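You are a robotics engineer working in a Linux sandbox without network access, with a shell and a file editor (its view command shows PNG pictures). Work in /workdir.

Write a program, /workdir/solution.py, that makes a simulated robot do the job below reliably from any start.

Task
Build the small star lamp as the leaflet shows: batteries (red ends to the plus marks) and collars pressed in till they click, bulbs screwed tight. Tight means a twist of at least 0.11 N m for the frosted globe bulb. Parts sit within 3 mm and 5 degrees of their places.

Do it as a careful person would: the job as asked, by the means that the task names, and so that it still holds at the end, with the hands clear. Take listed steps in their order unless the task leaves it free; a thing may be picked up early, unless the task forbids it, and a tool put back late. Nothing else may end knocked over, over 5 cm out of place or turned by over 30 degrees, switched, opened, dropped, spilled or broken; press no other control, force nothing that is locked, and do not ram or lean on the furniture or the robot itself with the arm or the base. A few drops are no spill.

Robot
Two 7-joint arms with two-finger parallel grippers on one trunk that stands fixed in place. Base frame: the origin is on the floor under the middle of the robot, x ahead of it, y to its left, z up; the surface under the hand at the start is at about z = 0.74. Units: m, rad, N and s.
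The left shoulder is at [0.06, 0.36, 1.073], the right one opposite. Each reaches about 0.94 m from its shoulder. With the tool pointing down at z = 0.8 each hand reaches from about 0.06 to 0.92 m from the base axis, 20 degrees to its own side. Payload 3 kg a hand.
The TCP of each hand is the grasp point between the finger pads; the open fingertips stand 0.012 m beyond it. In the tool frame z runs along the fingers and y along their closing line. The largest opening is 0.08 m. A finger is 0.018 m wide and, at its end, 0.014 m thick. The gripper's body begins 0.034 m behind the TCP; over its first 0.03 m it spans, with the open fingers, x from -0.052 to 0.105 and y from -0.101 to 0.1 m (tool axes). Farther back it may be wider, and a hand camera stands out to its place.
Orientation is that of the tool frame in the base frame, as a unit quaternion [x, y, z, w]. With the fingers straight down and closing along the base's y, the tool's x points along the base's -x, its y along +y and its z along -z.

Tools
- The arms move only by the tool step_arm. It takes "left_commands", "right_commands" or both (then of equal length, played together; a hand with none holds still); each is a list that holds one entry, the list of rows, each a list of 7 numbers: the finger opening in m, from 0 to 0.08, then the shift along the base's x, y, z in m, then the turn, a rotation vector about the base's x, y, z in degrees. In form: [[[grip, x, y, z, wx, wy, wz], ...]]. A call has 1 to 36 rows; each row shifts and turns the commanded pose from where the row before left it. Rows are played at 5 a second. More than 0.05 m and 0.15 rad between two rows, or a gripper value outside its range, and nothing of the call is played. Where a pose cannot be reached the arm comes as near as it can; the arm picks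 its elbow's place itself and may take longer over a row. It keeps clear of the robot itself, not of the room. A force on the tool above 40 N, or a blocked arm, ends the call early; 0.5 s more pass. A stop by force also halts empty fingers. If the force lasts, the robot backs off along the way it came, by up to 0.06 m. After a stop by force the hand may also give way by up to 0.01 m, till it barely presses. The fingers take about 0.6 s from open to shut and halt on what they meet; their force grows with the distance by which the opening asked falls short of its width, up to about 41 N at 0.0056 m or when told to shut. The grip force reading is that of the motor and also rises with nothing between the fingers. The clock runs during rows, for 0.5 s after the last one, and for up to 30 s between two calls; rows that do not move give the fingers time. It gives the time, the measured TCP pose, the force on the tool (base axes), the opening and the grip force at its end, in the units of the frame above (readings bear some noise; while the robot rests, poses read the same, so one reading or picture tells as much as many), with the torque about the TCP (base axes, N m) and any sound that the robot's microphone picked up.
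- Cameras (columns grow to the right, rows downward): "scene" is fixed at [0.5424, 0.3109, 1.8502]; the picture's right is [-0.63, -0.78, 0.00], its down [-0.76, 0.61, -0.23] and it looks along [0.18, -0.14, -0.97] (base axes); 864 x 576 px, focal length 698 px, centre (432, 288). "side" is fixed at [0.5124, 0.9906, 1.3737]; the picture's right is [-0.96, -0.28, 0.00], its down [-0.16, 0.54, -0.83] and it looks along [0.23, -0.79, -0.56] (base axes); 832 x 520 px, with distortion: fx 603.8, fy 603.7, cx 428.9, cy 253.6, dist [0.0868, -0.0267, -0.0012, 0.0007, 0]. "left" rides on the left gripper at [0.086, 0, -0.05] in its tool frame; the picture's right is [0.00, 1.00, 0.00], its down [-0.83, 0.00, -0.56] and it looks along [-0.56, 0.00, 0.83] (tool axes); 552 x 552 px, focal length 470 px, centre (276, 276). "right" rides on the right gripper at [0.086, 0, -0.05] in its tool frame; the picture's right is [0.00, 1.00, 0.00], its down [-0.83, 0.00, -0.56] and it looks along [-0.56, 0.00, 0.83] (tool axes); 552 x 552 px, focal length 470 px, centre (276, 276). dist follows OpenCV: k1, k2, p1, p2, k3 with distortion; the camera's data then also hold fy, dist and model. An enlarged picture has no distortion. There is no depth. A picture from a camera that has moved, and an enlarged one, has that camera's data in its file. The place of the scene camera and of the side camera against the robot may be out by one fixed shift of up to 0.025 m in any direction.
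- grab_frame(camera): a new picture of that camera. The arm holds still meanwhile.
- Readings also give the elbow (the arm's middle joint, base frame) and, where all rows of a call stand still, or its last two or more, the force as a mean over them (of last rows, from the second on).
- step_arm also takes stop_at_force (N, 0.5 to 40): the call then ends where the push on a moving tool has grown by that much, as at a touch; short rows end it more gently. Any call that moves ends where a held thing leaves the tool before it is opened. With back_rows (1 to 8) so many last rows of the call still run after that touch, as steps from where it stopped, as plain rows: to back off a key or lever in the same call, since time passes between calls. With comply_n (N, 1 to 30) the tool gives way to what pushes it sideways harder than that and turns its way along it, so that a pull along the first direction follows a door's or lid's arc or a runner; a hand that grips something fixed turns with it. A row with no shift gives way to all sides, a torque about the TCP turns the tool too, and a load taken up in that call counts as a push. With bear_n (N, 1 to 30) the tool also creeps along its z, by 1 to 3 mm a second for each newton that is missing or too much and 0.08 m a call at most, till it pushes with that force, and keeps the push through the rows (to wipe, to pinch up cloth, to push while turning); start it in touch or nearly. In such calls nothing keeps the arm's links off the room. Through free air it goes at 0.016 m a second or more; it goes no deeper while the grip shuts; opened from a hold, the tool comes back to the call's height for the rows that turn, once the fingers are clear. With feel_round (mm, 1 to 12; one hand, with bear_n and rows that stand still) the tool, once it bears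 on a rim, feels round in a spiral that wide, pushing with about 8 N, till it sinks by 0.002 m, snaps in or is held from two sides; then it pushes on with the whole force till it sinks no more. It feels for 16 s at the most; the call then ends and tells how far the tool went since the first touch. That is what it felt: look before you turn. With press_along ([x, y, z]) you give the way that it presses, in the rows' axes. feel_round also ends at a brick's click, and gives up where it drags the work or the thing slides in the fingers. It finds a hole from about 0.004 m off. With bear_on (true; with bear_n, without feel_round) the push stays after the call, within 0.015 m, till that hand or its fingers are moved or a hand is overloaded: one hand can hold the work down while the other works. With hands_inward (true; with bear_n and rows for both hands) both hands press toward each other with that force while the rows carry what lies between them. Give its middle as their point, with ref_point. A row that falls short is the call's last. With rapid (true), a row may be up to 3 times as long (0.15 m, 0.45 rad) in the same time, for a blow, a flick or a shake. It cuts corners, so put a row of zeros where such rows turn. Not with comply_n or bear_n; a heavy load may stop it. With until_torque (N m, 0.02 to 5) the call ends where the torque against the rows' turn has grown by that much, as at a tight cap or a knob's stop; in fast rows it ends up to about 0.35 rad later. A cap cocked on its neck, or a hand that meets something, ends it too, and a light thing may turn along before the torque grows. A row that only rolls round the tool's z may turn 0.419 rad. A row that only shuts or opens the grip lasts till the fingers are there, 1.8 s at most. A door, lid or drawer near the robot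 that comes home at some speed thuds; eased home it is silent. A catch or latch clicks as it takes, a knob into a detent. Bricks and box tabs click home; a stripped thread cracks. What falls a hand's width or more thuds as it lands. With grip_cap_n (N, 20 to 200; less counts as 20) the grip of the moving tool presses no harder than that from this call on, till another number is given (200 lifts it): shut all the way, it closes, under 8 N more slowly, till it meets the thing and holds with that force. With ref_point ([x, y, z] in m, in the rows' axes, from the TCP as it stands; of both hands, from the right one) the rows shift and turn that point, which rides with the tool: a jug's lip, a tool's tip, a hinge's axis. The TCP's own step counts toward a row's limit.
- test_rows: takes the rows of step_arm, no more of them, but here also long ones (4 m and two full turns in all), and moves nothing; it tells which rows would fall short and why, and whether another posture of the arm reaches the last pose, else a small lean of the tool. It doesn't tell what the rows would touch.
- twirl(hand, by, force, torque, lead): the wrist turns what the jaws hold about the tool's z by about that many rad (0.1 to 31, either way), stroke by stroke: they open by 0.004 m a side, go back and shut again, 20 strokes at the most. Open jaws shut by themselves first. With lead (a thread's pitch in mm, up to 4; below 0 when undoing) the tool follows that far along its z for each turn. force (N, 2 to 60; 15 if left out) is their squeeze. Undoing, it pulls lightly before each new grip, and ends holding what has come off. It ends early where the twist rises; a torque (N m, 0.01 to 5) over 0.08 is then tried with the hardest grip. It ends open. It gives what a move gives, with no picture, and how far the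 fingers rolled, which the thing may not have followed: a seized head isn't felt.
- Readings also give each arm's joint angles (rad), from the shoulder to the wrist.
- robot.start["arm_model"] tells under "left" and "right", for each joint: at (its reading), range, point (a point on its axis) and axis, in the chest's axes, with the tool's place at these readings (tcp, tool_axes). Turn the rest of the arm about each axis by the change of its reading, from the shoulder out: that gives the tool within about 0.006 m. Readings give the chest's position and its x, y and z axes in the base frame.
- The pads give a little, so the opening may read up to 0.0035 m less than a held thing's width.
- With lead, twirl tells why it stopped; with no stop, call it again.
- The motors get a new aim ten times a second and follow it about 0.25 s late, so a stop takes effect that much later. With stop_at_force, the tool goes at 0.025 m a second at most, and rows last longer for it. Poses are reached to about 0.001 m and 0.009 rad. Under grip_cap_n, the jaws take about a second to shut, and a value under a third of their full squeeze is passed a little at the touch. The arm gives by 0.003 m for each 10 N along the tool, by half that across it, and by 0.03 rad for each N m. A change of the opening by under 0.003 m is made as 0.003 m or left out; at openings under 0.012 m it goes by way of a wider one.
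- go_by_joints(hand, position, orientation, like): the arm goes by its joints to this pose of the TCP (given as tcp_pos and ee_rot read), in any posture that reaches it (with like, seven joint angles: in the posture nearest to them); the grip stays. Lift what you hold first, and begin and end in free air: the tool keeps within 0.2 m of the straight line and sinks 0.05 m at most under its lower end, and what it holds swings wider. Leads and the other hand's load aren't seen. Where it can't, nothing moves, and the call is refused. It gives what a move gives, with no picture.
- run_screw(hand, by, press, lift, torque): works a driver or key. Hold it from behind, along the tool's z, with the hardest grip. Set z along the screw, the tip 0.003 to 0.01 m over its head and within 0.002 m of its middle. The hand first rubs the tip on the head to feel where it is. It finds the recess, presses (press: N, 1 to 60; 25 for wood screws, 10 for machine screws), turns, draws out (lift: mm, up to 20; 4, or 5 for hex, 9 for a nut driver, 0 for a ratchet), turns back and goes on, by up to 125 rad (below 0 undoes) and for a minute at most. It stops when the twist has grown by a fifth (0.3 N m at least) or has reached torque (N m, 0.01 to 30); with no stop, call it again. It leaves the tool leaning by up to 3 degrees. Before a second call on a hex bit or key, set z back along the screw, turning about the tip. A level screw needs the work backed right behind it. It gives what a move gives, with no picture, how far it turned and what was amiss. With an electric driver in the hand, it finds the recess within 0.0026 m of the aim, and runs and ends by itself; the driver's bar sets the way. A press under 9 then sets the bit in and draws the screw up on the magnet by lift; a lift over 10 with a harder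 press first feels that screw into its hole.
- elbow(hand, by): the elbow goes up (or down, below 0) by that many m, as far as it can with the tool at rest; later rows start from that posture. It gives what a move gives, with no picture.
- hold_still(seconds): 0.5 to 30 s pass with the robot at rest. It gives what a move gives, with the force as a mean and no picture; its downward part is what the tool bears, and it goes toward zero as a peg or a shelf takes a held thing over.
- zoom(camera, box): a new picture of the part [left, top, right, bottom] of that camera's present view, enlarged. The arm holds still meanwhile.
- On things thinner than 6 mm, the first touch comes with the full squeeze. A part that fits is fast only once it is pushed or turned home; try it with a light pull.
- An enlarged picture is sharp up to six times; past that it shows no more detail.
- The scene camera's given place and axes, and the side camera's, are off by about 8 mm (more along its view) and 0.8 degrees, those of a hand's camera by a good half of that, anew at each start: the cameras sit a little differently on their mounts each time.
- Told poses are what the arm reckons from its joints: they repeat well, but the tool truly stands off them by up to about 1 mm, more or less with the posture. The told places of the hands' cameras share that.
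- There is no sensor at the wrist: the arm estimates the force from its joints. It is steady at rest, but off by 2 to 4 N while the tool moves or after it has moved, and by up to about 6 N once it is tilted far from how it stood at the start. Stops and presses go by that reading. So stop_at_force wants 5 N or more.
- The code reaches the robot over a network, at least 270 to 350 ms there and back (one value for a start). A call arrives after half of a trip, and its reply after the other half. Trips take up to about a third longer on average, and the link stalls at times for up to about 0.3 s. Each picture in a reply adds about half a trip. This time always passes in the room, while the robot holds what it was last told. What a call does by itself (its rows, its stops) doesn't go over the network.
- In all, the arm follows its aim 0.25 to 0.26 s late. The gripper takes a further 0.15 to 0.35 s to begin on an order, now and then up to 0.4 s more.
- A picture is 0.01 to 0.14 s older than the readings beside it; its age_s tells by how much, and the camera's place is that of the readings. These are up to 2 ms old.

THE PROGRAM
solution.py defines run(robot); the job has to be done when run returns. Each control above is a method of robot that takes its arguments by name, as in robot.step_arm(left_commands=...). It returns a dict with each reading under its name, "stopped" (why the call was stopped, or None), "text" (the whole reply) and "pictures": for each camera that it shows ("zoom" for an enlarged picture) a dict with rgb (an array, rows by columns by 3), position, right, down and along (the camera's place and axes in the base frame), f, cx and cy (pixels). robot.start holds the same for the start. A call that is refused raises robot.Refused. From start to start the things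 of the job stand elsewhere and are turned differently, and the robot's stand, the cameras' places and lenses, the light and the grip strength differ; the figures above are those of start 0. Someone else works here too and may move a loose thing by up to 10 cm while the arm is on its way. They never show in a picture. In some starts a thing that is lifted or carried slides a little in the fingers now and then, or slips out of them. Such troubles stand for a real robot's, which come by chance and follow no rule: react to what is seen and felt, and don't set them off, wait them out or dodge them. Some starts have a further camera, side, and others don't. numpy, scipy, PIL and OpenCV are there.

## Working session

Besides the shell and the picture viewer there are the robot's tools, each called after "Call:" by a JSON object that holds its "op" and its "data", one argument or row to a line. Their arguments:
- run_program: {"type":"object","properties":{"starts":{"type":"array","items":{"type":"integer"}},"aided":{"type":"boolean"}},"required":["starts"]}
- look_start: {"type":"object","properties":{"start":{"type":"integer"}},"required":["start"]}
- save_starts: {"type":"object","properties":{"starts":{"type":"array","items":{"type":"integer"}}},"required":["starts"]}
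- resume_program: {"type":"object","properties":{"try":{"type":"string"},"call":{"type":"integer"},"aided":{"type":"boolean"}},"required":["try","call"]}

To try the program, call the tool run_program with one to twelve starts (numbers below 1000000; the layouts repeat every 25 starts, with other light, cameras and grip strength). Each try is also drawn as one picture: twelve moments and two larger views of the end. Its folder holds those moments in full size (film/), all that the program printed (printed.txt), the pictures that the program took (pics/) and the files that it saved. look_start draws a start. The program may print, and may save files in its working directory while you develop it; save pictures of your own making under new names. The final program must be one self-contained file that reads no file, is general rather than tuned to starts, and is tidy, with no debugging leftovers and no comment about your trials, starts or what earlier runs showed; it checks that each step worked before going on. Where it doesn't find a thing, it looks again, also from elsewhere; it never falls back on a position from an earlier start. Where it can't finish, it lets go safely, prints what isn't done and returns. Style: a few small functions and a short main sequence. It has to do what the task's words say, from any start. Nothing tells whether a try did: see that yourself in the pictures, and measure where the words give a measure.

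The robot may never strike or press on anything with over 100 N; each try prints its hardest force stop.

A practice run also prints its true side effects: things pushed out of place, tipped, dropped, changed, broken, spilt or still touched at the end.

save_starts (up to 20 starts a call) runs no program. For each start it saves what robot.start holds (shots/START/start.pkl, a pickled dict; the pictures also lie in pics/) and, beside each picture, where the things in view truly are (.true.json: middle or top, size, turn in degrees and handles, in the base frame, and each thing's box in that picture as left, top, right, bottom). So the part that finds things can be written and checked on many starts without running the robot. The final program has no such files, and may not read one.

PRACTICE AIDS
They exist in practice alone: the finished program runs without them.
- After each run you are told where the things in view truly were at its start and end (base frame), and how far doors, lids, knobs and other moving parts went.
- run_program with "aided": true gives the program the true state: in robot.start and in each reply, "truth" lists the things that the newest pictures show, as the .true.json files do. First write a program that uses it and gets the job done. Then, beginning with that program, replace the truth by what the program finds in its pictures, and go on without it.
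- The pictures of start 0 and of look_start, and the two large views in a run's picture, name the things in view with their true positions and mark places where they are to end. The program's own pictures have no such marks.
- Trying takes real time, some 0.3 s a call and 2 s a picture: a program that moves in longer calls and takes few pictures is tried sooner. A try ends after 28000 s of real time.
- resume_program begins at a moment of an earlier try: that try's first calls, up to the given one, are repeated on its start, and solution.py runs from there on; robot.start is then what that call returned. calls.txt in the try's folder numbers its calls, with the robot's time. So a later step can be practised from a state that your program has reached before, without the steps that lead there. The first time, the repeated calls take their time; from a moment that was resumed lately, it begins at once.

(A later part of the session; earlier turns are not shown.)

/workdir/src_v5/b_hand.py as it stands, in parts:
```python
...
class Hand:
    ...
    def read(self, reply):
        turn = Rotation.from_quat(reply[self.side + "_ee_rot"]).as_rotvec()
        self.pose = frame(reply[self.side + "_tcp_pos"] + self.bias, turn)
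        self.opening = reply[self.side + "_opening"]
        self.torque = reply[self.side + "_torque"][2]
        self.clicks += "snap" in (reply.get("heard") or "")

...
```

```bash
cd /workdir; sed -n 1,400p src/c_job.py
```

```text
# ---------------------------------------------------------------- keeping track of the work

LOOKOUTS = [np.array([x, y, TABLE]) for x in (0.66, 0.82) for y in (-0.25, 0.0, 0.25, 0.5)]


class Job:
    def __init__(self, robot):
        self.left, self.right = Hand(robot, "left"), Hand(robot, "right")
        self.lamp, self.faced = None, False
        self.spare, self.last_seen, self.bulbs, self.fitted = {}, {}, {}, []
        for hand in (self.right, self.left):
            view = View(robot.start["pictures"][hand.side], hand.mount, hand.gains)
            for kind in (LAMP, FACE, COLLAR, BULB, BATTERY):
                self.sight(view, kind)

    def take_turn(self, hand):
        """Clears the other hand out of this one's way."""
        (self.right if hand is self.left else self.left).park()
        return hand

    def sight(self, view, kind):
        """The poses of the loose things of a kind that the view shows."""
        found = []
        for _, guess in spot([view], [(kind, kind.rests[0])], 0.25 if kind in (LAMP, FACE) else 0.4)[:7]:
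            pose, merit = measure(self.past_bulbs(view, guess) if kind is LAMP else view, kind, guess)
            likely = merit > (0.52 if kind is COLLAR else 0.62) and abs(pose[2, 3] - guess[2, 3]) < 0.02
            if likely and all(apart(pose[:3, 3], other[:3, 3]) > 0.02 for other in found):
                found.append(pose)
        if self.lamp is not None and kind is not LAMP:
            found = [pose for pose in found if self.gap_to_pan(pose[:3, 3]) > 22 * MM]
        if found:
            self.last_seen[kind.name] = np.mean([pose[:3, 3] for pose in found], 0)
        return found

    def search(self, hand, kind):
        """Looks over the table, first where the kind was last seen, till it finds one or more."""
        first = self.last_seen.get(kind.name, np.array([0.74, hand.shoulder[1], TABLE]))
        for point in [first] + sorted(LOOKOUTS, key=lambda point: apart(point, first)):
            if apart(point, hand.shoulder) < 0.95:
                found = self.sight(hand.look_at(point, 0.36), kind)
                if found:
                    return found
        raise Setback(f"no {kind.name} is to be seen")

    def numbered(self, lamp):
        """The lamp's pose with its five like points numbered as before."""
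        change = 0 if self.lamp is None else yaw_of(lamp) - yaw_of(self.lamp)
        return frame([*lamp[:2, 3], TABLE], (yaw_of(lamp) + wrapped(change, 72 * DEG) - change) * UP)

    def past_bulbs(self, view, lamp):
        """The view less what the bulbs of a lamp at that pose cover."""
        centres = [SOCKETS[index] + height * UP for index in self.bulbs for height in (0.06, 0.076)]
        return view.without(apply(self.numbered(lamp), np.reshape(centres, (-1, 3))), GLOBE + 3 * MM)

    def update_lamp(self, pose):
        self.lamp = self.numbered(pose)
        self.last_seen[LAMP.name] = self.lamp[:3, 3]

    def track_lamp(self, view, doubt=5 * MM):
        """Measures the lamp anew; tells whether it is about where it was."""
        pose, merit = refine(self.past_bulbs(view, self.lamp), lamp_shape, self.lamp, (10, 10, 0.3, 0, 0, 5), doubt)
        found = merit > 0.5 and abs(pose[2, 3] - TABLE) < 5 * MM
        if found:
            self.update_lamp(pose)
        return found

    def find_lamp(self, hand):
        self.update_lamp(self.search(hand, LAMP)[0])

    def check_lamp(self, hand):
        """Measures the lamp from close by, searching for it if it has been moved; returns the view."""
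        view = hand.look_at(self.lamp[:3, 3] + 0.03 * UP, 0.22, 0)
        if not self.track_lamp(view):
            self.find_lamp(hand)
        return view

    def watch(self, hand):
        """Sets the hand aside where its camera overlooks the lamp."""
        return self.track_lamp(hand.look_at(self.lamp[:3, 3] + 0.03 * UP, 0.42, 0, 26))

    def socket(self, index, height=0.0):
        return apply(self.lamp, SOCKETS[index] + height * UP)

    def gap_to_pan(self, point):
        """How far the point lies outside the pan's outline; below 0 inside it."""
        outline = np.float32(apply(self.lamp, star_corners(*PAN_STAR))[:, :2])
        return -cv2.pointPolygonTest(outline, (float(point[0]), float(point[1])), True)

    def is_taken(self, point):
        """Tells whether a part has been fitted at that place."""
        return any(apart(point, apply(self.lamp, place)) < 8 * MM for place in self.fitted)

    def by_distance(self, hand):
        """The sockets' numbers, the one nearest to that arm first."""
        return sorted(range(5), key=lambda index: apart(self.socket(index), hand.shoulder))


def calibrate(job, hand):
    """Finds how the hand's camera sits on its mount, from views of the lamp from three sides."""
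    job.take_turn(hand)
    views, sightings = [], []
    for heading, distance in ((60, 0.33), (-40, 0.26), (-140, 0.2)) if hand is job.left else ((180, 0.26), (90, 0.2), (0, 0.33)):
        known = job.last_seen.get(LAMP.name)
        view = hand.look_at(known + 0.03 * UP, distance, heading * DEG) if known is not None else None
        found = job.sight(view, LAMP) if view else []
        if not found:
            job.find_lamp(hand)
            raise Setback("the pan was not where it had been seen")
        job.update_lamp(found[0])
        views.append(view)
        sightings.append(np.linalg.inv(view.camera) @ refine(view, lamp_shape, job.lamp, (20, 20, 20, 3, 3, 5))[0])

    def unpack(x):
        return frame(x[:3], x[3:6]), job.lamp @ frame((*x[6:8], 0), x[8] * UP)

    def errors(x):
        mount, lamp = unpack(x)
        return np.concatenate([weighed(np.linalg.inv(lamp) @ view.told @ mount @ seen, 0.3 * MM, 0.12 * DEG)
                               for view, seen in zip(views, sightings)] + [weighed(mount, 4 * MM, 0.4 * DEG)])

    fit = least_squares(errors, np.zeros(9), x_scale=0.01)
    if abs(fit.fun).max() > 5:
        raise Setback("the views of the pan disagree")
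    hand.mount, lamp = unpack(fit.x)
    job.update_lamp(lamp)
    return views


def find_plus_side(job, hand, views):
    """Numbers the lamp's points so that its plus marks lie where PLUS_MARKS has them."""
    turns = [job.lamp @ frame(turn=angle * UP) for angle in FIFTHS]
    votes = [sum(view.sample(view.red > 0.4, view.project(apply(lamp, PLUS_MARKS), view.told @ hand.mount)).sum()
                 for view in views) for lamp in turns]
    if max(votes) < 1.5:
        raise Setback("the plus marks are not to be seen")
    job.lamp = turns[np.argmax(votes)]


# ---------------------------------------------------------------- taking a part and setting it on the lamp

# The grip's height over the part's origin; the jaws when coming, holding and letting go; and the part's height
# over its seat when lined up, when lowered, and at the most when it has found its way in.
Hold = namedtuple("Hold", "above opening width release hover lowered caught")
HOLDS = {BATTERY: Hold(*np.array([9.5, 30, 13, 16.5, 16, 5, 8.5]) * MM),
         FACE: Hold(*np.array([19.5, 45, 23.3, 40, 22, -3, 3.5]) * MM),
         COLLAR: Hold(*np.array([10.5, 43, 29.3, 40, 19, 0.5, 4.5]) * MM),
         BULB: Hold(*np.array([0, 46, 32.8, 46, 12, -3, 3.5]) * MM)}
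Load = namedtuple("Load", "kind held source")


def next_spare(job, hand, kind, order):
    if not job.spare.get(kind):
        job.spare[kind] = job.search(hand, kind)
    job.spare[kind].sort(key=lambda pose: order(pose[:3, 3]))
    return job.spare[kind].pop(0)


def look_over(job, hand, kind, part, distance, heading=None):
    """Measures the part anew, from that far above it."""
    found = job.sight(hand.look_at(part[:3, 3], distance, heading), kind)
    if not found:
        raise Setback(f"the {kind.name} is no longer where it was")
    return min(found, key=lambda pose: apart(pose[:3, 3], part[:3, 3]))


def look_closely(job, hand, kind, part, grip_on):
    """Goes to just short of the grip on the part, till two looks agree on where it lies."""
    for _ in range(4):
        hand.travel(backed(grip_on(part), 0.07))
        view, expected = hand.look(), part[:3, 3]
        part = min(job.sight(view, kind), key=lambda pose: apart(pose[:3, 3], expected), default=None)
        if part is not None and apart(part[:3, 3], expected) < 4 * MM:
            return view, part
        job.spare[kind] = []
        if part is None:
            break
    raise Setback(f"the {kind.name} is no longer where it was")


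def close_on(hand, name, width, grip, slack=-1.0):
    """Shuts the fingers at the grip, or up to slack above it if they touch down there."""
    hand.reach(backed(grip, 0.02))
    if hand.feel(grip, force=18) and hand.pose[2, 3] > grip[2, 3] + slack:
        raise Setback(f"the fingers met something beside the {name}")
    hand.jaws(0.0)
    if abs(hand.opening - width) > 2.5 * MM:
        raise Setback(f"the fingers missed the {name}")


def grasp(hand, kind, part, grip):
    """Closes the fingers on the part, which centres it between them."""
    close_on(hand, kind.name, HOLDS[kind].width, grip)
    hand.look()
    hand.load = Load(kind, np.linalg.inv(hand.pose) @ part, hand.pose)
    hand.load.held[1, 3] = 0


def let_go(hand):
    hand.jaws(HOLDS[hand.load.kind].release)
    hand.load = None


def check_hold(hand, view):
    """Follows the held part if the view shows that it has slid in the fingers."""
    kind, held, _ = hand.load
    expected = shifted(hand.pose @ held, MM * UP)
    pose, merit = refine(view.whole(), kind.shape, expected, (0, 2, 5, 0, 0, 2 * (kind is FACE)), 5 * MM)
    if merit > (0.55 if kind is BULB else 0.42) and abs(pose - expected)[2, 3] > 2.2 * MM:
        hand.load = hand.load._replace(held=np.linalg.inv(hand.pose) @ shifted(pose, -MM * UP))


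def over_seat(job, hand, seat, height):
    """The hand's pose that holds its load that far above the seat."""
    return shifted(job.lamp @ seat @ np.linalg.inv(hand.load.held), height * UP)


def line_up(job, hand, seat):
    """Brings the held part to just above its seat on the lamp, measuring both on the way."""
    kind = hand.load.kind
    for _ in range(3):
        hand.travel(backed(over_seat(job, hand, seat, HOLDS[kind].hover), 0.04), TABLE + (0.145 if kind is BULB else 0.095))
        view = hand.look()
        check_hold(hand, view)
        view = job.right.look() if kind is FACE else view
        view.hide(kind, hand.pose @ hand.load.held)
        if job.track_lamp(view):
            hand.reach(over_seat(job, hand, seat, HOLDS[kind].hover))
            return check_hold(hand, hand.look())
        job.find_lamp(job.take_turn(job.right) if kind is FACE else hand)
        if kind is FACE:
            job.watch(job.right)
    raise Setback("the lamp can't be made out")


def set_down(job, hand, seat):
    """Lowers the held part into its seat, feeling for it if the part lands on an edge."""
    line_up(job, hand, seat)
    hover, lowered, caught = [over_seat(job, hand, seat, height) for height in HOLDS[hand.load.kind][-3:]]
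    hand.feel(hover, lowered)
    if hand.pose[2, 3] > caught[2, 3]:
        hand.feel_round()
    if hand.pose[2, 3] > caught[2, 3]:
        raise Setback(f"the {hand.load.kind.name} won't go into its place")


def seen_seated(job, hand, kind, seat):
    """Tells whether a picture shows the part in its seat."""
    pose, merit = refine(job.check_lamp(hand), kind.shape, job.lamp @ seat, (3, 3, 10, 5, 5, 2))
    return merit > 0.5 and abs(weighed(np.linalg.inv(job.lamp @ seat) @ pose, 3.5 * MM, 3 * DEG)).max() < 1


def press_home(hand, clicks, forces):
    """Presses down with rising force till a click more than that count is heard."""
    for force in forces:
        if hand.clicks == clicks:
            hand.press(force)
    return hand.clicks > clicks


def fingertips_on(hand, point):
    """The hand's pose, turned as it is, with the lower edge of its fingertips on the point."""
    edge = np.array([7.5 * MM * np.clip(-hand.aim[2, 0] / 0.1, -1, 1), 0, 12 * MM])
    return shifted(hand.aim, point - apply(hand.aim, edge))


def clear_hand(hand):
    """Puts what the hand still holds back where it came from, and lifts the hand off the work."""
    load, hand.load = hand.load, None
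    if load and hand.opening > 8 * MM:
        hand.move(*hand.route(shifted(load.source, 0.03 * UP), TABLE + 0.145))
        if hand.feel(load.source) and load.kind is BULB and hand.pose[2, 3] > load.source[2, 3] + 3 * MM:
            hand.feel_round()
    if hand.grip == 0:
        hand.jaws(hand.opening + 8 * MM)
    if hand.pose[2, 3] < TABLE + 0.115:
        hand.rise(0.05)


def pitch_for(hand, stops, pitches):
    """The first pitch with which the hand reaches all of these (position, heading) stops."""
    for pitch in np.array(pitches) * DEG:
        if all(hand.can_reach(hand.aimed(position, heading, pitch)) for position, heading in stops):
            return pitch
    return pitches[-1] * DEG


def grip_along(hand, kind, part, goal):
    """A grip with the camera behind the part's x axis, pitched so that the hand also reaches the goal."""
    stops = [(pose[:3, 3] + HOLDS[kind].above * UP, yaw_of(pose) - hand.bearing(pose[:3, 3])) for pose in (part, goal)]
    return hand.aimed(*stops[0], pitch_for(hand, stops, range(0, -11 if kind is BATTERY else -31, -2)))


def slide_lamp(job, goal):
    """Slides the lamp over the table, by the face's knob or, till the face is on, by the nearest socket."""
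    hand = job.take_turn(job.left)
    hand.grip = HOLDS[FACE].opening
    job.check_lamp(hand)
    if job.faced:
        handle, width = job.lamp[:3, 3] + (FACE_SEAT + HOLDS[FACE].above) * UP, HOLDS[FACE].width
    else:
        handle, width = job.socket(job.by_distance(hand)[0], SOCKET_TOP + 5 * MM), 20.6 * MM
    grip = hand.aimed(handle, 0, pitch_for(hand, [(handle, 0)], range(0, -31, -2)))
    hand.travel(backed(grip, 0.04))
    close_on(hand, "lamp", width, grip)
    held = np.linalg.inv(hand.aim) @ job.lamp
    hand.move(job.numbered(goal) @ np.linalg.inv(held), pace=0.015)
    job.lamp = hand.pose @ held
    job.update_lamp(job.lamp)
    hand.jaws(HOLDS[FACE].release)
    hand.rise(0.05)
    job.check_lamp(hand)


# ---------------------------------------------------------------- parts that have fallen

# The ways in which a fallen part may lie, each with its grips: the heading from the part's x axis in degrees,
# the part's width there, and how far along the pads it may be taken, in mm.
ALL_ROUND = range(0, 360, 15)
CELL_LYING = Kind("battery", None, np.arange(7, 37, 4) * MM, (-2 * MM, 2 * MM), BATTERY.patches, BATTERY.yaws)
KNOB = Kind("face", None, np.arange(15, 72, 4) * MM, (8 * MM, 10 * MM), [(is_brass, circle(12 * MM, 0, WHITER))])
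RING_FLAT = Kind("collar", None, np.array([7, 15, 27, 37, 41, 45, 50]) * MM, (5 * MM, 7 * MM), COLLAR.patches)
RING_ON_EDGE = Kind("collar", None, (15.5 * MM, 45.5 * MM), (-6 * MM, 6 * MM), [(is_brass, box(-7, 7, 15))], BATTERY.yaws[:15])
GRIPS = {CELL_LYING: [(0, 13, 16), (180, 13, 16), (90, 49, 4), (270, 49, 4)],
         KNOB: [(turn, 23.3, 0) for turn in ALL_ROUND],
         RING_FLAT: [(turn, 29.5, 4) for turn in ALL_ROUND],
         RING_ON_EDGE: [(0, 29.5, 7), (180, 29.5, 7)],
         TOPPLED: [(turn, 32.8, 2) for turn in (-40, -20, 0, 20, 40, 140, 160, 180)]}
# For each kind of part: the hand that fetches it, where that hand likes to lay it, and the room it needs there.
LAYING = {BATTERY: ("left", (0.61, 0.31, TABLE), 0.05), FACE: ("left", (0.73, 0.48, TABLE), 0.14),
          COLLAR: ("right", (0.68, -0.18, TABLE), 0.05), BULB: ("right", (0.68, -0.2, TABLE), 0.07)}
HOLDERS = np.array([slot + np.array([x, y, 3]) * MM for slot in SLOTS
                    for x, y in ((8, 14), (-8, 14), (8, -14), (-8, -14), (0, 27), (0, -27))])
FINGER_PLAY = 4.5 * MM


def obstacles(job):
    """Points along the top of all that stands up on the lamp."""
    tops = [star(size, WHITER, 40) + np.r_[PAN_WALL * UP, np.zeros(11)] for size in (PAN_STAR, FACE_STAR)]
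    tops += [moved(circle((15.5 if job.is_taken(job.socket(index)) else 12) * MM, SOCKET_TOP, WHITER), frame(place))
             for index, place in enumerate(SOCKETS)]
    middle = circle(12 * MM, 53 * MM, WHITER)[:, :3] if job.faced else HOLDERS
    globes = [SOCKETS[index] + LOOSE_BULB * UP + GLOBE * BALL for index in job.bulbs]
    return apply(job.lamp, np.vstack([np.vstack(tops)[:, :3], middle, *globes]))


def is_stray(job, hand, kind, pose):
    """Tells whether the part is loose and lies so that it can't be taken in the usual way."""
    point, height, gap = pose[:3, 3], pose[2, 3] - TABLE, job.gap_to_pan(pose[:3, 3])
    if job.is_taken(point) or (kind is COLLAR and height > 30 * MM and gap > 12 * MM):
        return False
    turned = kind is BATTERY and not hand.can_turn_to(yaw_of(pose) - hand.bearing(point))
    return turned or kind is BULB or gap < LAYING[kind][2] - 5 * MM or height > (12 if kind is COLLAR else 22) * MM


def find_stray(job, hand, kind, point):
    """Looks at the point from four sides for a stray part, and then more closely at that."""
    ways = [(way, height) for way in GRIPS if way.name == kind.name for height in way.rests]
    for distance, radius in ((0.32, 0.2), (0.22, 0.03)):
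        views = [hand.look_at(point, distance, hand.sign * heading * DEG) for heading in (90, 0, -90, -180)]
        strays = [(way, pose) for way, pose in spot(views, ways, 0.38)
                  if apart(pose[:3, 3], point) < radius and is_stray(job, hand, kind, pose)]
        if not strays:
            return None
        point = strays[0][1][:3, 3]
    return strays[0]


def clearance(points, grip, width):
    """How far the points stay from the gripper's body and from fingers that shut to that width."""
    x, y, z = apply(np.linalg.inv(grip), points).T
    outside = width / 2 + FINGER_PLAY + 14 * MM + 0.43 * np.maximum(-z - 6 * MM, 0)
    fingers = np.max([abs(x) - 9 * MM, width / 2 - abs(y), abs(y) - outside, z - 12 * MM], 0)
    body = np.max([abs(x - 26 * MM) - 79 * MM, abs(y) - 0.101, z + 34 * MM], 0)
    return np.minimum(fingers, body)


def best_grip(job, hand, way, part):
    """The grip on a stray part that keeps the hand clearest of the lamp; also its heading on the part and its width."""
    floor = circle(0.025, -GLOBE if way is TOPPLED else -9 * MM, WHITER)[:, :3]
    points = np.vstack([obstacles(job), apply(part, floor)])
    options = []
    for turn, width, play in GRIPS[way]:
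        heading = yaw_of(part) + turn * DEG - hand.bearing(part[:3, 3])
        offsets = np.mgrid[-play:play:5j, -2:2:3j, 6:9:2j].reshape(3, -1).T * MM
        for offset, lean in product(offsets, (0, 25) if job.bulbs else (0,)) if hand.can_turn_to(heading) else ():
            grip = hand.reaching(apply(part @ frame(turn=turn * DEG * UP), offset), heading, lean)
            snags = np.log(1 + np.exp(-clearance(points, grip, width * MM) / (1.5 * MM)).sum())
            awkward = np.linalg.norm(offset[:2] / [max(play, 1) * MM, 2 * MM]) / 3 + 100 * offset[2] + 4 * abs(grip[2, 1])
            options.append((snags + awkward + 0.5 * (width > 40), grip, turn * DEG, width * MM))
    return min(options, key=lambda option: option[0])[1:]


def bare_spot(hand, near, room):
    """A place near that point with so much bare table round it."""
    view = hand.look_at(np.array(near), 0.4)
    bare = cv2.medianBlur(np.uint8(view.plan(is_bare(view), TABLE) > 0), 5)
    merit = np.minimum(cv2.distanceTransform(bare, cv2.DIST_L2, 5) * CELL, room) - 0.1 * np.linalg.norm(GRID + TABLE * UP - near, axis=2)
    return GRID[np.unravel_index(merit.argmax(), merit.shape)] + TABLE * UP
```

```bash
cd /workdir; sed -n 400,780p src/c_job.py
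```

```text
    return GRID[np.unravel_index(merit.argmax(), merit.shape)] + TABLE * UP


def carry_off(hand, kind, grip, width, place, heading=180 * DEG, pitch=0.0):
    """Takes the part with that grip, and lays it on the table with the hand at that heading and pitch."""
    hand.grip = width + 2 * FINGER_PLAY
    hand.travel(backed(grip, 0.05))
    close_on(hand, kind.name, width, grip, 6 * MM)
    hand.load = Load(kind, None, hand.pose)
    hand.travel(hand.aimed(place + 55 * MM * UP, heading, pitch))
    hand.feel(shifted(hand.aim, -45 * MM * UP), force=8)
    hand.load, left_at = None, hand.pose
    hand.jaws(width + 2 * FINGER_PLAY)
    hand.rise(0.05)
    return left_at


def fetch(job, hand, kind, way, part):
    """Lays a stray part on bare table; where its fingers have no room, it first slides the lamp off the part."""
    grip, turn, width = best_grip(job, hand, way, part)
    if clearance(obstacles(job), grip, width).min() < MM and job.gap_to_pan(part[:3, 3]) > 0 and not job.bulbs:
        away = (job.lamp - part)[:3, 3] * [1, 1, 0]
        slide_lamp(job, shifted(job.lamp, 0.03 * away / np.linalg.norm(away)))
        grip, turn, width = best_grip(job, job.take_turn(hand), way, part)
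    place = bare_spot(hand, *LAYING[kind][1:])
    heading = {BATTERY: turn + 180 * DEG, FACE: 0, COLLAR: 180 * DEG, BULB: turn}[kind]
    carry_off(hand, kind, grip, width, place, heading, 45 * DEG * (way is RING_ON_EDGE))
    if way is TOPPLED:
        job.spare[TOPPLED] = [frame(place + GLOBE * UP, hand.bearing(place) * UP)]
    else:
        job.last_seen[kind.name] = place


def gather(job, kind, everywhere):
    """Lays a stray part on bare table, looking for it at the lamp and, if asked, all over the table."""
    hand = job.take_turn(getattr(job, LAYING[kind][0]))
    if kind is not FACE:
        job.check_lamp(hand)
    middle = job.lamp[:3, 3]
    points = [(2 * middle + job.last_seen.get(kind.name, middle)) / 3, middle]
    for point in points + [point for point in LOOKOUTS if everywhere and apart(point, hand.shoulder) < 0.87]:
        stray = find_stray(job, hand, kind, point)
        if stray:
            return fetch(job, hand, kind, *stray)


def turn_over(job, hand, index):
    """Takes the collar off that socket, stands it on its edge on the table, and tips it on to its other rim."""
    job.check_lamp(hand)
    grip, _, width = best_grip(job, hand, RING_FLAT, frame(job.socket(index, 38 * MM)))
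    place = job.last_seen[COLLAR.name] = bare_spot(hand, *LAYING[COLLAR][1:])
    carry_off(hand, COLLAR, grip, width, place)
    grip = backed(hand.aimed(place + 7 * MM * UP, 0, -26 * DEG), 11 * MM)
    left_at = carry_off(hand, COLLAR, grip, width, place, pitch=50 * DEG)
    grip = hand.aimed(np.r_[apply(left_at, 7 * MM * UP)[:2], TABLE + 21 * MM], 180 * DEG)
    carry_off(hand, COLLAR, grip, width, place, pitch=45 * DEG)


# ---------------------------------------------------------------- the leaflet's steps

BEFORE_LEFT_ARM, BETWEEN_ARMS = (0.755, 0.14, TABLE), (0.66, 0.145, TABLE)


def find_pan(job):
    find_plus_side(job, job.left, calibrate(job, job.left))


def fit_battery(job, index):
    hand = job.take_turn(job.left)
    seat = frame(SLOTS[index], -90 * DEG * UP)
    if not all(hand.can_reach(hand.aimed(slot + HOLDS[BATTERY].above * UP, 0)) for slot in apply(job.lamp, SLOTS)):
        slide_lamp(job, frame(BEFORE_LEFT_ARM, yaw_of(job.lamp) * UP))
    part = next_spare(job, hand, BATTERY, lambda point: -point[0])
    hand.grip = HOLDS[BATTERY].opening
    part = look_closely(job, hand, BATTERY, part, lambda part: grip_along(hand, BATTERY, part, job.lamp @ seat))[1]
    grasp(hand, BATTERY, part, grip_along(hand, BATTERY, part, job.lamp @ seat))
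    clicks = hand.clicks
    set_down(job, hand, seat)
    if press_home(hand, clicks, (22,)):
        hand.press(12, 4 * MM)
    let_go(hand)
    if hand.clicks == clicks:
        hand.reach(fingertips_on(hand, (job.lamp @ seat)[:3, 3] + 18 * MM * UP))
        hand.jaws(0.0)
    clicked = press_home(hand, clicks, (30, 40))
    hand.rise(0.05)
    if not clicked:
        raise Setback("the battery did not click")
    job.fitted.append(SLOTS[index])


def stand_by(job):
    job.watch(job.take_turn(job.right))


def lay_face(job):
    hand = job.left
    stand_by(job)

    def squared(pose):
        """Of the five like poses, the one that suits the wrist."""
        off = yaw_of(pose) - hand.bearing(pose[:3, 3]) + 20 * DEG
        return pose @ frame(turn=(wrapped(off, 72 * DEG) - off) * UP)

    seat = shifted(np.linalg.inv(job.lamp) @ squared(job.lamp), FACE_SEAT * UP)
    part = squared(next_spare(job, hand, FACE, lambda point: 0))
    hand.grip = HOLDS[FACE].opening
    part = look_over(job, hand, FACE, part, 0.25, yaw_of(part) - hand.bearing(part[:3, 3]))
    part = squared(frame([*part[:2, 3], TABLE], yaw_of(part) * UP))
    grip = grip_along(hand, FACE, part, job.lamp @ seat)
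    hand.travel(backed(grip, 0.05))
    grasp(hand, FACE, part, grip)
    set_down(job, hand, seat)
    let_go(hand)
    hand.rise(0.05)
    if not seen_seated(job, hand, FACE, seat):
        raise Setback("the face does not lie flat in the pan")
    job.faced = True
    job.fitted.append(np.zeros(3))


def draw_near(job):
    """Brings the lamp to where both hands reach all of its sockets."""
    if apart(job.lamp[:3, 3], BETWEEN_ARMS) > 0.015:
        slide_lamp(job, frame(BETWEEN_ARMS, 5 * DEG * UP))


def roomy_heading(hand, view, centre, opening):
    """The heading at which the open fingers stand on bare table on both sides of the centre."""
    crowded = ~is_bare(view) & view.clear
    pads = np.array([[x, side * (opening / 2 + y), 0] for x in np.linspace(-14, 14, 5) * MM
                     for y in np.linspace(2, 19, 5) * MM for side in (-1, 1)])

    def crowding(heading):
        spots = apply(frame([*centre[:2], TABLE], (hand.bearing(centre) + heading) * UP), pads)
        pixels = [view.project(spots + height * UP) for height in (0, 12 * MM)]
        return np.minimum(*[view.sample(crowded, at) for at in pixels]).mean() + 0.02 * abs(heading - hand.heading)

    return min(np.arange(90, 201, 10) * DEG, key=crowding)


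def take_round(job, hand, kind, goal, pitches):
    """Picks up the next collar or bulb, with a pitch that also suits the goal on the lamp."""
    hold = HOLDS[kind]
    part = next_spare(job, hand, kind, lambda point: -point[1] if kind is COLLAR else apart(point, hand.shoulder))
    place = apply(job.lamp, goal)

    def grip_on(part, heading=hand.heading):
        stops = [(part[:3, 3] + hold.above * UP, heading), (place + hold.above * UP, hand.heading)]
        return hand.aimed(*stops[0], pitch_for(hand, stops, pitches))

    hand.grip = hold.opening
    view, part = look_closely(job, hand, kind, part, grip_on)
    heading = roomy_heading(hand, view, part[:3, 3], hold.opening) if kind is COLLAR else hand.heading
    grasp(hand, kind, frame(part[:3, 3], (hand.bearing(part[:3, 3]) + heading) * UP), grip_on(part, heading))


def round_seat(job, hand, goal):
    """The seat of a round part at that goal on the lamp, turned to suit the hand."""
    return frame(goal, (hand.bearing(apply(job.lamp, goal)) + hand.heading - yaw_of(job.lamp)) * UP)


def fit_collar(job, index):
    if not job.right.can_reach(job.right.aimed(job.socket(index, SOCKET_TOP), job.right.heading, 24 * DEG)):
        draw_near(job)
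    hand = job.take_turn(job.right)
    seat = round_seat(job, hand, SOCKETS[index] + 37 * MM * UP) @ frame((0.5 * MM, 0, 0))
    take_round(job, hand, COLLAR, seat[:3, 3], range(16, 33))
    clicks = hand.clicks
    set_down(job, hand, seat)
    top = np.r_[(hand.aim @ hand.load.held)[:2, 3], TABLE + 52 * MM]
    let_go(hand)
    if hand.clicks == clicks:
        hand.reach(fingertips_on(hand, top))
        hand.jaws(0.024)
    clicked = press_home(hand, clicks, (30, 40))
    hand.rise(0.04)
    if not clicked:
        turn_over(job, hand, index)
        raise Setback("the collar did not click, and has been turned over")
    job.fitted.append(SOCKETS[index])


WOUND_UP, STROKE = 105 * DEG, 295 * DEG


def bulb_height(job, view, index):
    """How high the middle of the bulb in that socket stands over the table; None where there is none."""
    for height in (LOOSE_BULB, TIGHT_BULB):
        pose, merit = refine(view, globe_shape, frame(job.socket(index, height)), (3, 3, 5, 0, 0, 0), 5 * MM)
        if merit > 0.55 and apart(pose[:3, 3], job.socket(index)) < 4 * MM:
            return pose[2, 3] - TABLE
    return None


def look_again(job, hand, index):
    view = hand.look_at(job.socket(index, LOOSE_BULB), 0.2)
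    job.track_lamp(view)
    return bulb_height(job, view, index)


def settle_bulb(job, hand, seat):
    """Rights a bulb that has tipped in the fingers, as told by how far its socket pushes the hand aside."""
    for _ in range(3):
        off = (np.linalg.inv(job.lamp @ seat) @ hand.pose @ hand.load.held)[:3, 3]
        if np.hypot(*off[:2]) < 1.1 * MM and off[2] < 0.6 * MM:
            return
        hand.load = hand.load._replace(held=hand.load.held @ frame(turn=np.cross(UP, off) / (30 * MM)))
        hand.feel(over_seat(job, hand, seat, off[2] + MM), over_seat(job, hand, seat, -5 * MM), force=15)


def take_toppled(job, hand):
    """Picks up a bulb that lies on its side so that it hangs upright once the hand is pitched the other way."""
    hand.grip = HOLDS[BULB].opening
    part = look_over(job, hand, TOPPLED, job.spare[TOPPLED].pop(), 0.17)
    grip = hand.aimed(part[:3, 3], yaw_of(part) - hand.bearing(part[:3, 3]), -26 * DEG)
    hand.travel(backed(grip, 0.05))
    grasp(hand, BULB, part @ ON_SIDE, grip)


def stand_bulb(job, index):
    hand = job.take_turn(job.right)
    seat = round_seat(job, hand, SOCKETS[index] + LOOSE_BULB * UP)
    if job.spare.get(TOPPLED):
        take_toppled(job, hand)
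    else:
        take_round(job, hand, BULB, seat[:3, 3], range(10, 46))
    set_down(job, hand, seat)
    settle_bulb(job, hand, seat)
    let_go(hand)
    hand.reach(backed(hand.aim, 0.065))
    if bulb_height(job, hand.look(), index) is None and look_again(job, hand, index) is None:
        raise Setback("the bulb does not stand in its socket")
    job.bulbs[index] = "loose"


def twist(hand, angle, step, **options):
    """Turns the hand clockwise about its axis, following the thread; tells whether it was stopped."""
    count = int(np.ceil(angle / step))
    return hand.play([np.array([0, 0, -THREAD / (2 * np.pi), 0, 0, -1]) * angle / count] * count, **options)


def make_room(hand, angle):
    """Takes a fresh grip on the bulb unless the wrist can still turn by that angle."""
    turned = hand.bearing(hand.aim[:3, 3]) + WOUND_UP - hand.parts_of(hand.aim)[3]
    if turned + angle > STROKE + 5 * DEG:
        hand.jaws(HOLDS[BULB].opening)
        hand.play([np.r_[np.zeros(5), turned / 13]] * 13)
    if hand.grip:
        hand.jaws(0.0)


def watched_lamp(job):
    """The lamp's pose as the watching right hand sees it, and how well it is made out."""
    view = job.past_bulbs(job.right.look(), job.lamp)
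    return refine(view, lamp_shape, job.lamp, (15, 15, 0.3, 0, 0, 8), 14 * MM)


def lamp_dragged(job, before):
    """Tells whether the lamp has turned clockwise since that sighting, and keeps track of it."""
    pose, merit = watched_lamp(job)
    change = pose @ np.linalg.inv(before[0])
    if merit < 0.6 * before[1]:
        return True
    if yaw_of(change) < -DEG:
        job.update_lamp(change @ job.lamp)
    return yaw_of(change) < -DEG


def spin_down(job, hand, angle):
    """Spins the bulb down the free part of its thread, stroke by stroke."""
    before = watched_lamp(job)
    while angle > 10 * DEG:
        stroke = min(angle, STROKE)
        make_room(hand, stroke)
        heading = hand.parts_of(hand.aim)[3]
        if twist(hand, stroke, 23 * DEG, until_torque=0.3) and lamp_dragged(job, before):
            return
        angle -= max(heading - hand.parts_of(hand.aim)[3], 10 * DEG)


def snug_up(job, hand):
    """Twists on in small steps till the twist passes 0.5 N m or drags the lamp round, which takes over 0.3."""
    make_room(hand, 60 * DEG)
    before = watched_lamp(job)
    for _ in range(30):
        make_room(hand, 8 * DEG)
        twist(hand, 8 * DEG, 4 * DEG)
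        if lamp_dragged(job, before) or hand.torque > 0.5:
            return


def look_at_bulb(job, hand, index):
    """Measures the lamp from over the socket, and how high the bulb stands in it."""
    for _ in range(3):
        hand.travel(hand.aimed(job.socket(index, LOOSE_BULB + 0.06), WOUND_UP))
        view = hand.look()
        if job.track_lamp(view):
            return bulb_height(job, view, index)
        job.find_lamp(hand)
    raise Setback("the lamp can't be made out")


def tighten_bulb(job, index):
    hand = job.left
    hand.grip = HOLDS[BULB].opening
    height = look_at_bulb(job, hand, index)
    if height is None:
        raise Setback("the socket holds no bulb")
    yaw = yaw_of(job.lamp)
    hand.reach(hand.aimed(job.socket(index, min(height, LOOSE_BULB)), WOUND_UP))
    free = LOOSE_BULB - TIGHT_BULB if job.bulbs[index] == "loose" else height - TIGHT_BULB - 1.5 * MM
    job.bulbs[index] = "turned"
    spin_down(job, hand, free / THREAD * 2 * np.pi - 10 * DEG)
    snug_up(job, hand)
    strained = hand.torque > 0.5
    hand.jaws(HOLDS[BULB].opening)
    height = look_at_bulb(job, hand, index)
    if not (strained or wrapped(yaw - yaw_of(job.lamp)) > 0.7 * DEG) or height is None or height > TIGHT_BULB + 2 * MM:
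        raise Setback("the bulb is not tight yet")


# ---------------------------------------------------------------- the job

def attempt(job, step, *arguments, part=None):
    """Does a step. After each setback it clears the hands, looks for a stray part and begins the step anew."""
    for setbacks in range(8):
        try:
            if part and setbacks:
                gather(job, part, everywhere=setbacks > 1)
            return step(job, *arguments)
        except Setback as setback:
            print(f"{step.__name__}: {setback}")
            job.spare.clear()
            for hand in (job.left, job.right):
                clear_hand(hand)
    raise Setback(f"{step.__name__} kept failing")


def batteries(job):
    attempt(job, find_pan)
    for index in range(2):
        attempt(job, fit_battery, index, part=BATTERY)


def face(job):
    attempt(job, calibrate, job.right)
    attempt(job, lay_face, part=FACE)


def collars(job):
    for index in job.by_distance(job.right):
        attempt(job, fit_collar, index, part=COLLAR)


def bulbs(job):
    attempt(job, draw_near)
    for index in job.by_distance(job.right)[::-1]:
        attempt(job, stand_bulb, index, part=BULB)
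    attempt(job, stand_by)
    for index in range(5):
        attempt(job, tighten_bulb, index)


def run(robot):
    job = Job(robot)
    stages = [batteries, face, collars, bulbs]
    try:
        while stages:
            stages[0](job)
            stages.pop(0)
    except Setback as setback:
        print(f"Not done: {', '.join(stage.__name__ for stage in stages)} ({setback}).")
    job.left.park()
    job.right.park()
```

```bash
cd /workdir; cat src/z_hook.py; cat dev/e6.py; cat dev/lv.py; ls runs | tail -30
```

```text
# ================= development hooks (not in the final program) =================
import sys, pickle as _pk, time as _time, traceback as _tb
_S = dict(t=0.0, n=0, truth=None, calls=0, w0=_time.time())
def _f(T): return f"{(T[:3,3]*1000).round(1).tolist()} {np.degrees(turn_of(T)).round(1).tolist()}".replace(', ',' ')
def _log(*a):
    with open('log.txt', 'a') as f: print(f"[{_S['t']:6.1f} c{_S['calls']}]", *a, file=f)
def _why(t): return '' if not t else 'STOP' if 'as much as was asked' in t else t.split('): ',1)[-1][:110]
class _Robot:
    def __init__(s, r): s._r = r; s.start = r.start; s.Refused = r.Refused
    def __getattr__(s, name):
        def call(**k):
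            if name == 'step_arm' and _S.get('armed'):
                key = [a for a in k if 'commands' in a][0]; rows = k[key][0]
                if len(rows) > 5:
                    at = int(len(rows) * _S['rng'].uniform(*_S.get('span', (0.2, 0.9)))); _log('  DROP at row', at, 'of', len(rows))
                    rows = [r if i < at else [_S['armed']] + r[1:] for i, r in enumerate(rows[:at + 3])] + [[_S['armed']] + [0.0] * 6] * 4 + [[0.0] * 7] * 6
                    k[key] = [rows[-36:]]; _S['armed'] = None; s._r.step_arm(**k); k[key] = [[[0.0] * 7]]; _S['calls'] += 1
            r = getattr(s._r, name)(**k); _S['t'] = r.get('time_s', _S['t']); _S['calls'] += 1; _S['last'] = r
            if r.get('truth'): _S['truth'] = r['truth']
            sd = 'left' if 'left_commands' in k else 'right'
            short = [l for l in r['text'].split('\n') if 'short' in l or 'reach' in l]
            if name == 'step_arm' and (r['stopped'] or r.get('heard') or short or k.get('stop_at_force', 18) != 18 or 'feel_round' in k):
                _log('    ', sd[0], [b for a, b in k.items() if 'commands' not in a], r[sd+'_tcp_pos'], 'f', r[sd+'_ft_force'], 'tq', r[sd+'_torque'][2], 'op', r[sd+'_opening'], _why(r['stopped']), r.get('heard') or '', [x[:120] for x in short] or '')
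            return r
        return call
def _near(point, word):
    T = [t for t in (_S['truth'] or []) if word in t['name']]
    if not T: return ''
    t = min(T, key=lambda t: np.linalg.norm(np.array(t['centre']) - point)); return f"truth {t['centre']} yaw {t['yaw']} tilt {t.get('tilt')}"
_W = dict(pan='pan', face='face', collar='collar', bulb='globe', battery='blue b')
_look = Hand.look
def _look2(s):
    v = _look(s); _S['n'] += 1; v.n = _S['n']; p = dict(_S['last']['pictures'][s.side])
    p.update(mount=s.mount, gains=s.gains, pose=s.pose, opening=s.opening, truth=_S['last'].get('truth'), lamp=getattr(_S.get('job'), 'lamp', None), call=_S['calls'], bias=s.bias, load=s.load and (s.load.kind.name, s.load.held))
    p['rgb'] = cv2.imencode('.png', p['rgb'])[1]; _pk.dump(p, open(f"v{v.n:03d}.pkl", 'wb')); return v
Hand.look = _look2
_refine = refine
def refine(*a, **k):
    _S['fit'] = _refine(*a, **k); return _S['fit']
def _wrap(name, after, owner=None):
    f = getattr(owner, name) if owner else globals()[name]
    def g(*a, **k):
        r = f(*a, **k); after(r, *a, **k); return r
    g.__name__ = name
    setattr(owner, name, g) if owner else globals().__setitem__(name, g)
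_wrap('sight', lambda r, job, v, kind: (r or hasattr(v,'n')) and _log(f"  v{getattr(v,'n',0)} sight", kind.name, [(p[:3,3]*1000).round(1).tolist() for p in r]), Job)
_wrap('track_lamp', lambda r, job, v, *a: _log(f"  v{v.n} lamp", _f(_S['fit'][0]), 'q %.2f' % _S['fit'][1]), Job)
_ls = least_squares
def least_squares(*a, **k):
    r = _ls(*a, **k)
    if len(r.x) == 9: _log('  calib res', r.fun.round(1).reshape(-1, 6).tolist())
    return r
_wrap('calibrate', lambda r, job, h: _log('  mount', h.side, _f(h.mount), 'lamp', _f(job.lamp), _near(job.lamp[:3,3], 'pan')))
_wrap('look_closely', lambda r, job, h, kind, *g: _log(f"  v{r[0].n} close", _f(r[1]), 'q %.2f' % _S['fit'][1], _near(r[1][:3,3], _W[kind.name])))
_wrap('look_over', lambda r, job, h, kind, *g: _log(f"  v{_S['n']} over", _f(r), _near(r[:3,3], _W[kind.name])))
def _rel(h):
    kind, held, _ = h.load; T = [t for t in (_S['truth'] or []) if _W[kind.name] in t['name']]
    if not T: return ''
    p = h.pose @ held; t = min(T, key=lambda t: np.linalg.norm(np.array(t['centre']) - p[:3,3]))
    return f"true-est {(apply(np.linalg.inv(p), t['centre'])*1000).round(1).tolist()} yaw {wrapped(t['yaw']*DEG - yaw_of(p))/DEG:.0f} tilt {t.get('tilt')}"
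_wrap('grasp', lambda r, h, kind, part, g: _log(f"  v{_S['n']} grasp held", _f(h.load.held), 'bias', (h.bias*1000).round(1), 'op', h.opening, _rel(h)))
def _arm(r, h, kind, *a):
    if _S.get('drops', {}).get(kind.name, 0) > 0 and sys._getframe(2).f_code.co_name not in ('carry_off', 'take_toppled'):
        _S.setdefault('rng', np.random.default_rng(int(abs(h.pose[:3, 3].sum()) * 1e7)))
        _S['drops'][kind.name] -= 1; _S['armed'] = HOLDS[kind].width + 0.012
_wrap('grasp', _arm)
_wrap('settle_bulb', lambda r, job, h, seat: _log('  settled off', _f(np.linalg.inv(job.lamp @ seat) @ h.pose @ h.load.held)))
_ch = check_hold
def check_hold(h, v):
    old = h.load.held; _ch(h, v)
    _log(f"  v{v.n} hold change", _f(np.linalg.inv(h.pose @ old) @ _S['fit'][0]), 'op', h.opening, 'q %.2f' % _S['fit'][1], 'TAKEN' * (old is not h.load.held), _rel(h))
_wrap('set_down', lambda r, job, h, seat: _log('  set down off', _f(np.linalg.inv(job.lamp @ seat) @ h.pose @ h.load.held)))
_wrap('bulb_height', lambda r, job, v, i: _log(f"  v{v.n} bulb {i} height", r and round(r*1000, 2), 'off', ((_S['fit'][0][:3,3]-job.socket(i))*1000).round(1), 'q %.2f' % _S['fit'][1], _near(job.socket(i, 0.06), 'globe')))
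_wrap('seen_seated', lambda r, job, h, kind, seat: _log('  seated', r, _f(np.linalg.inv(job.lamp @ seat) @ _S['fit'][0]), 'q %.2f' % _S['fit'][1]))
_wrap('twist', lambda r, h, angle, *a, **k: _log('    twist %.0f tq %.2f' % (angle/DEG, h.torque)))
_wrap('lamp_dragged', lambda r, job, b: _log('    dragged', r, '%.1f' % (wrapped(yaw_of(_S['fit'][0]) - yaw_of(b[0]))/DEG), 'q %.2f' % _S['fit'][1]))
def _strays(r, job, h, kind, point):
    _log(f"  v{_S['n']} stray", r and ('edge' if r[0] is RING_ON_EDGE else r[0].name, _f(r[1]), _near(r[1][:3,3], _W[kind.name])))
_wrap('find_stray', _strays)
_wrap('best_grip', lambda r, job, h, way, part: _log('  grip', _f(np.linalg.inv(part) @ r[0])[:20], 'turn %.0f w %.0f lean %.0f' % (r[1]/DEG, r[2]/MM, np.arccos(-r[0][2,2])/DEG), 'clear %.1f' % (clearance(obstacles(job), r[0], r[2]).min()/MM)))
_wrap('bare_spot', lambda r, h, near, room: _log(f"  v{_S['n']} bare", r.round(3)))
_wrap('carry_off', lambda r, h, kind, *a, **k: (_S.get('peek') and h.look(), _log(f"  v{_S['n']} laid", _f(r), _near(r[:3,3], _W[kind.name]))))
_sb = Setback.__init__
def _sb2(s, *a):
    _sb(s, *a); _S['fails'] = _S.get('fails', 0) + 1; _log('!!!! setback', *a)
    if _S['fails'] > _S.get('maxfail', 99): raise RuntimeError('dev: too many setbacks')
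Setback.__init__ = _sb2
_attempt = attempt
def attempt(job, step, *a, **kw):
    _S['job'] = job; _log('==', step.__name__, [x for x in a if isinstance(x, (int, np.integer))], 'wall %.0f' % (_time.time()-_S['w0']))
    _S['k'] = _S.get('k', 0) + 1
    if _S.get('resume') and _S['k'] <= _S['resume']['k']: return
    if _S.get('stop') in (step.__name__, _S['k']): raise Setback('dev stop')
    r = _attempt(job, step, *a, **kw)
    plain = lambda o: {a: {k.name: v for k, v in b.items()} if a == 'spare' else b for a, b in vars(o).items() if a not in ('robot', 'left', 'right')}
    _pk.dump(dict(k=_S['k'], calls=_S['calls'], n=_S['n'], job=plain(job), left=plain(job.left), right=plain(job.right)), open(f"state{_S['calls']:04d}.pkl", 'wb'))
    return r
_init = Job.__init__
def _init2(s, robot):
    st = _S.get('resume')
    if not st: return _init(s, robot)
    _S['calls'], _S['n'] = st['calls'], st['n']; s.fitted = []; s.bulbs = {}; s.faced = st['k'] >= 5; vars(s).update(st['job']); s.spare = {k: s.spare[k.name] for k in HOLDS if k.name in s.spare}
    for side in ('left', 'right'):
        h = Hand.__new__(Hand); h.load = None; h.bias = np.zeros(3); vars(h).update(st[side]); h.aim = st[side].get('aim', h.pose); h.robot = robot; setattr(s, side, h)
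Job.__init__ = _init2
_run = run
def run(robot):
    try: _run(_Robot(robot))
    except Exception as e: print(e if "dev:" in str(e) else _tb.format_exc())
    _log('end wall %.0f' % (_time.time()-_S['w0']))
def _run(robot):
    job = Job(robot); attempt(job, find_pan); face(job); collars(job); attempt(job, draw_near)
    _S.update(span=(0.25, 0.8), peek=1, maxfail=_S.get('fails', 0) + 6)
    import os
    s = int(os.getcwd().split('start')[-1]) if 'start' in os.getcwd() else 0
    for k, index in enumerate(job.by_distance(job.right)[::-1]):
        _S['drops'] = dict(bulb=int(k in (s % 3, 3 + s % 2)))
        attempt(job, stand_bulb, index, part=BULB)
import sys, pickle, glob, os
sys.path.insert(0,'/workdir/src'); sys.path.insert(0,'/workdir/dev')
import numpy as np, cv2
_src=''.join(open(f'/workdir/src/{n}.py').read() for n in ('a_vision','b_hand','c_job'))
exec(compile(_src,'sol','exec'))
def rundir(r): 
    return r if '/' in str(r) else sorted(glob.glob(f'/workdir/runs/{int(r):03d}_*'))[0]
def load(r,n,mount=None):
    d=rundir(r); f=glob.glob(f'{d}/**/v{n:03d}.pkl',recursive=True)[0]
    p=pickle.load(open(f,'rb')); p['rgb']=cv2.imdecode(p['rgb'],1)
    v=View(p,p['mount'] if mount is None else mount,p['gains']); v.p=p; v.n=n
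    v.hide_below(apply(p['pose'],[0.011,0,0.014]))
    return v
def F(T): return f"{(T[:3,3]*1000).round(1).tolist()} {np.degrees(turn_of(T)).round(2).tolist()}".replace(', ',' ')
def pic(v,items=(),box=None,size=552,label=None):
    im=v.p['rgb'][...,::-1].copy()
    x0,y0,x1,y1=box or (0,0,552,552); s=size/(x1-x0)
    im=cv2.resize(im[y0:y1,x0:x1],None,fx=s,fy=s,interpolation=cv2.INTER_CUBIC)
    for k,(shape,pose) in enumerate(items):
        rows=shape(apply(np.linalg.inv(pose),v.camera[:3,3]))
        for u in v.project(apply(pose,rows[:,:3])):
            cv2.circle(im,(int((u[0]+.5-x0)*s*8),int((u[1]+.5-y0)*s*8)),8,[(0,255,0),(255,0,255),(0,255,255)][k%3],-1,cv2.LINE_AA,3)
    cv2.putText(im,label or f'v{v.n}',(4,16),0,0.55,(255,255,255),2)
    cv2.putText(im,label or f'v{v.n}',(4,16),0,0.55,(0,0,0),1)
    return im
def sheet(ims,name,cols=4):
    h=max(i.shape[0] for i in ims); w=max(i.shape[1] for i in ims)
    rows=(len(ims)+cols-1)//cols; S=np.zeros((rows*h,cols*w,3),np.uint8)
    for k,i in enumerate(ims): S[k//cols*h:k//cols*h+i.shape[0],k%cols*w:k%cols*w+i.shape[1]]=i
    cv2.imwrite(f'/workdir/view/{name}.png',S)
if __name__=='__main__':
    r=sys.argv[1]; size=int(sys.argv[2]); cols=int(sys.argv[3])
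    sheet([pic(load(r,int(n)),size=size) for n in sys.argv[4:]],'v',cols)
034_start4
034_start5
034_start6
034_start8
035_start0
035_start1
035_start2
035_start3
035_start4
035_start5
035_start6
035_start7
036_start0
036_start1
036_start2
036_start4
036_start5
036_start7
037_start0
037_start1
037_start2
037_start3
037_start4
037_start5
038_start0
038_start1
038_start2
038_start3
038_start4
038_start5
```

```bash
cd /workdir; cp -r src src_v6; awk 'length > 120 {print FILENAME": "FNR": "length}' src/a_vision.py src/b_hand.py src/c_job.py; python3 - <<'E'
import ast
for n in ('a_vision','b_hand','c_job'):
    t=ast.parse(open(f'/workdir/src/{n}.py').read())
    print(n,[ (f.name,f.end_lineno-f.lineno+1) for f in ast.walk(t) if isinstance(f,(ast.FunctionDef,ast.ClassDef)) and not ast.get_docstring(f) and f.end_lineno-f.lineno>3])
    print('  long', [ (f.name,f.end_lineno-f.lineno+1) for f in ast.walk(t) if isinstance(f,ast.FunctionDef) and f.end_lineno-f.lineno>19])
E
python3 -m pyflakes --version; python3 -m pycodestyle --version
```

```text
src/a_vision.py: 127: 130
src/a_vision.py: 252: 125
src/a_vision.py: 393: 121
src/b_hand.py: 56: 123
src/b_hand.py: 110: 123
src/b_hand.py: 160: 123
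src/c_job.py: 104: 129
src/c_job.py: 223: 124
src/c_job.py: 324: 127
src/c_job.py: 390: 122
src/c_job.py: 399: 137
a_vision [('frame', 5), ('star', 6), ('collar_shape', 5), ('globe_shape', 6), ('__init__', 10)]
  long [('refine', 22)]
b_hand [('__init__', 9), ('read', 6), ('park', 5)]
  long []
c_job [('Job', 90), ('next_spare', 5), ('fit_battery', 22), ('lay_face', 24), ('fit_collar', 19), ('stand_bulb', 14), ('tighten_bulb', 17), ('bulbs', 7), ('run', 11), ('__init__', 8)]
  long [('calibrate', 29), ('fit_battery', 22), ('lay_face', 24)]
python3.13: No module named pyflakes
python3.13: No module named pycodestyle
```

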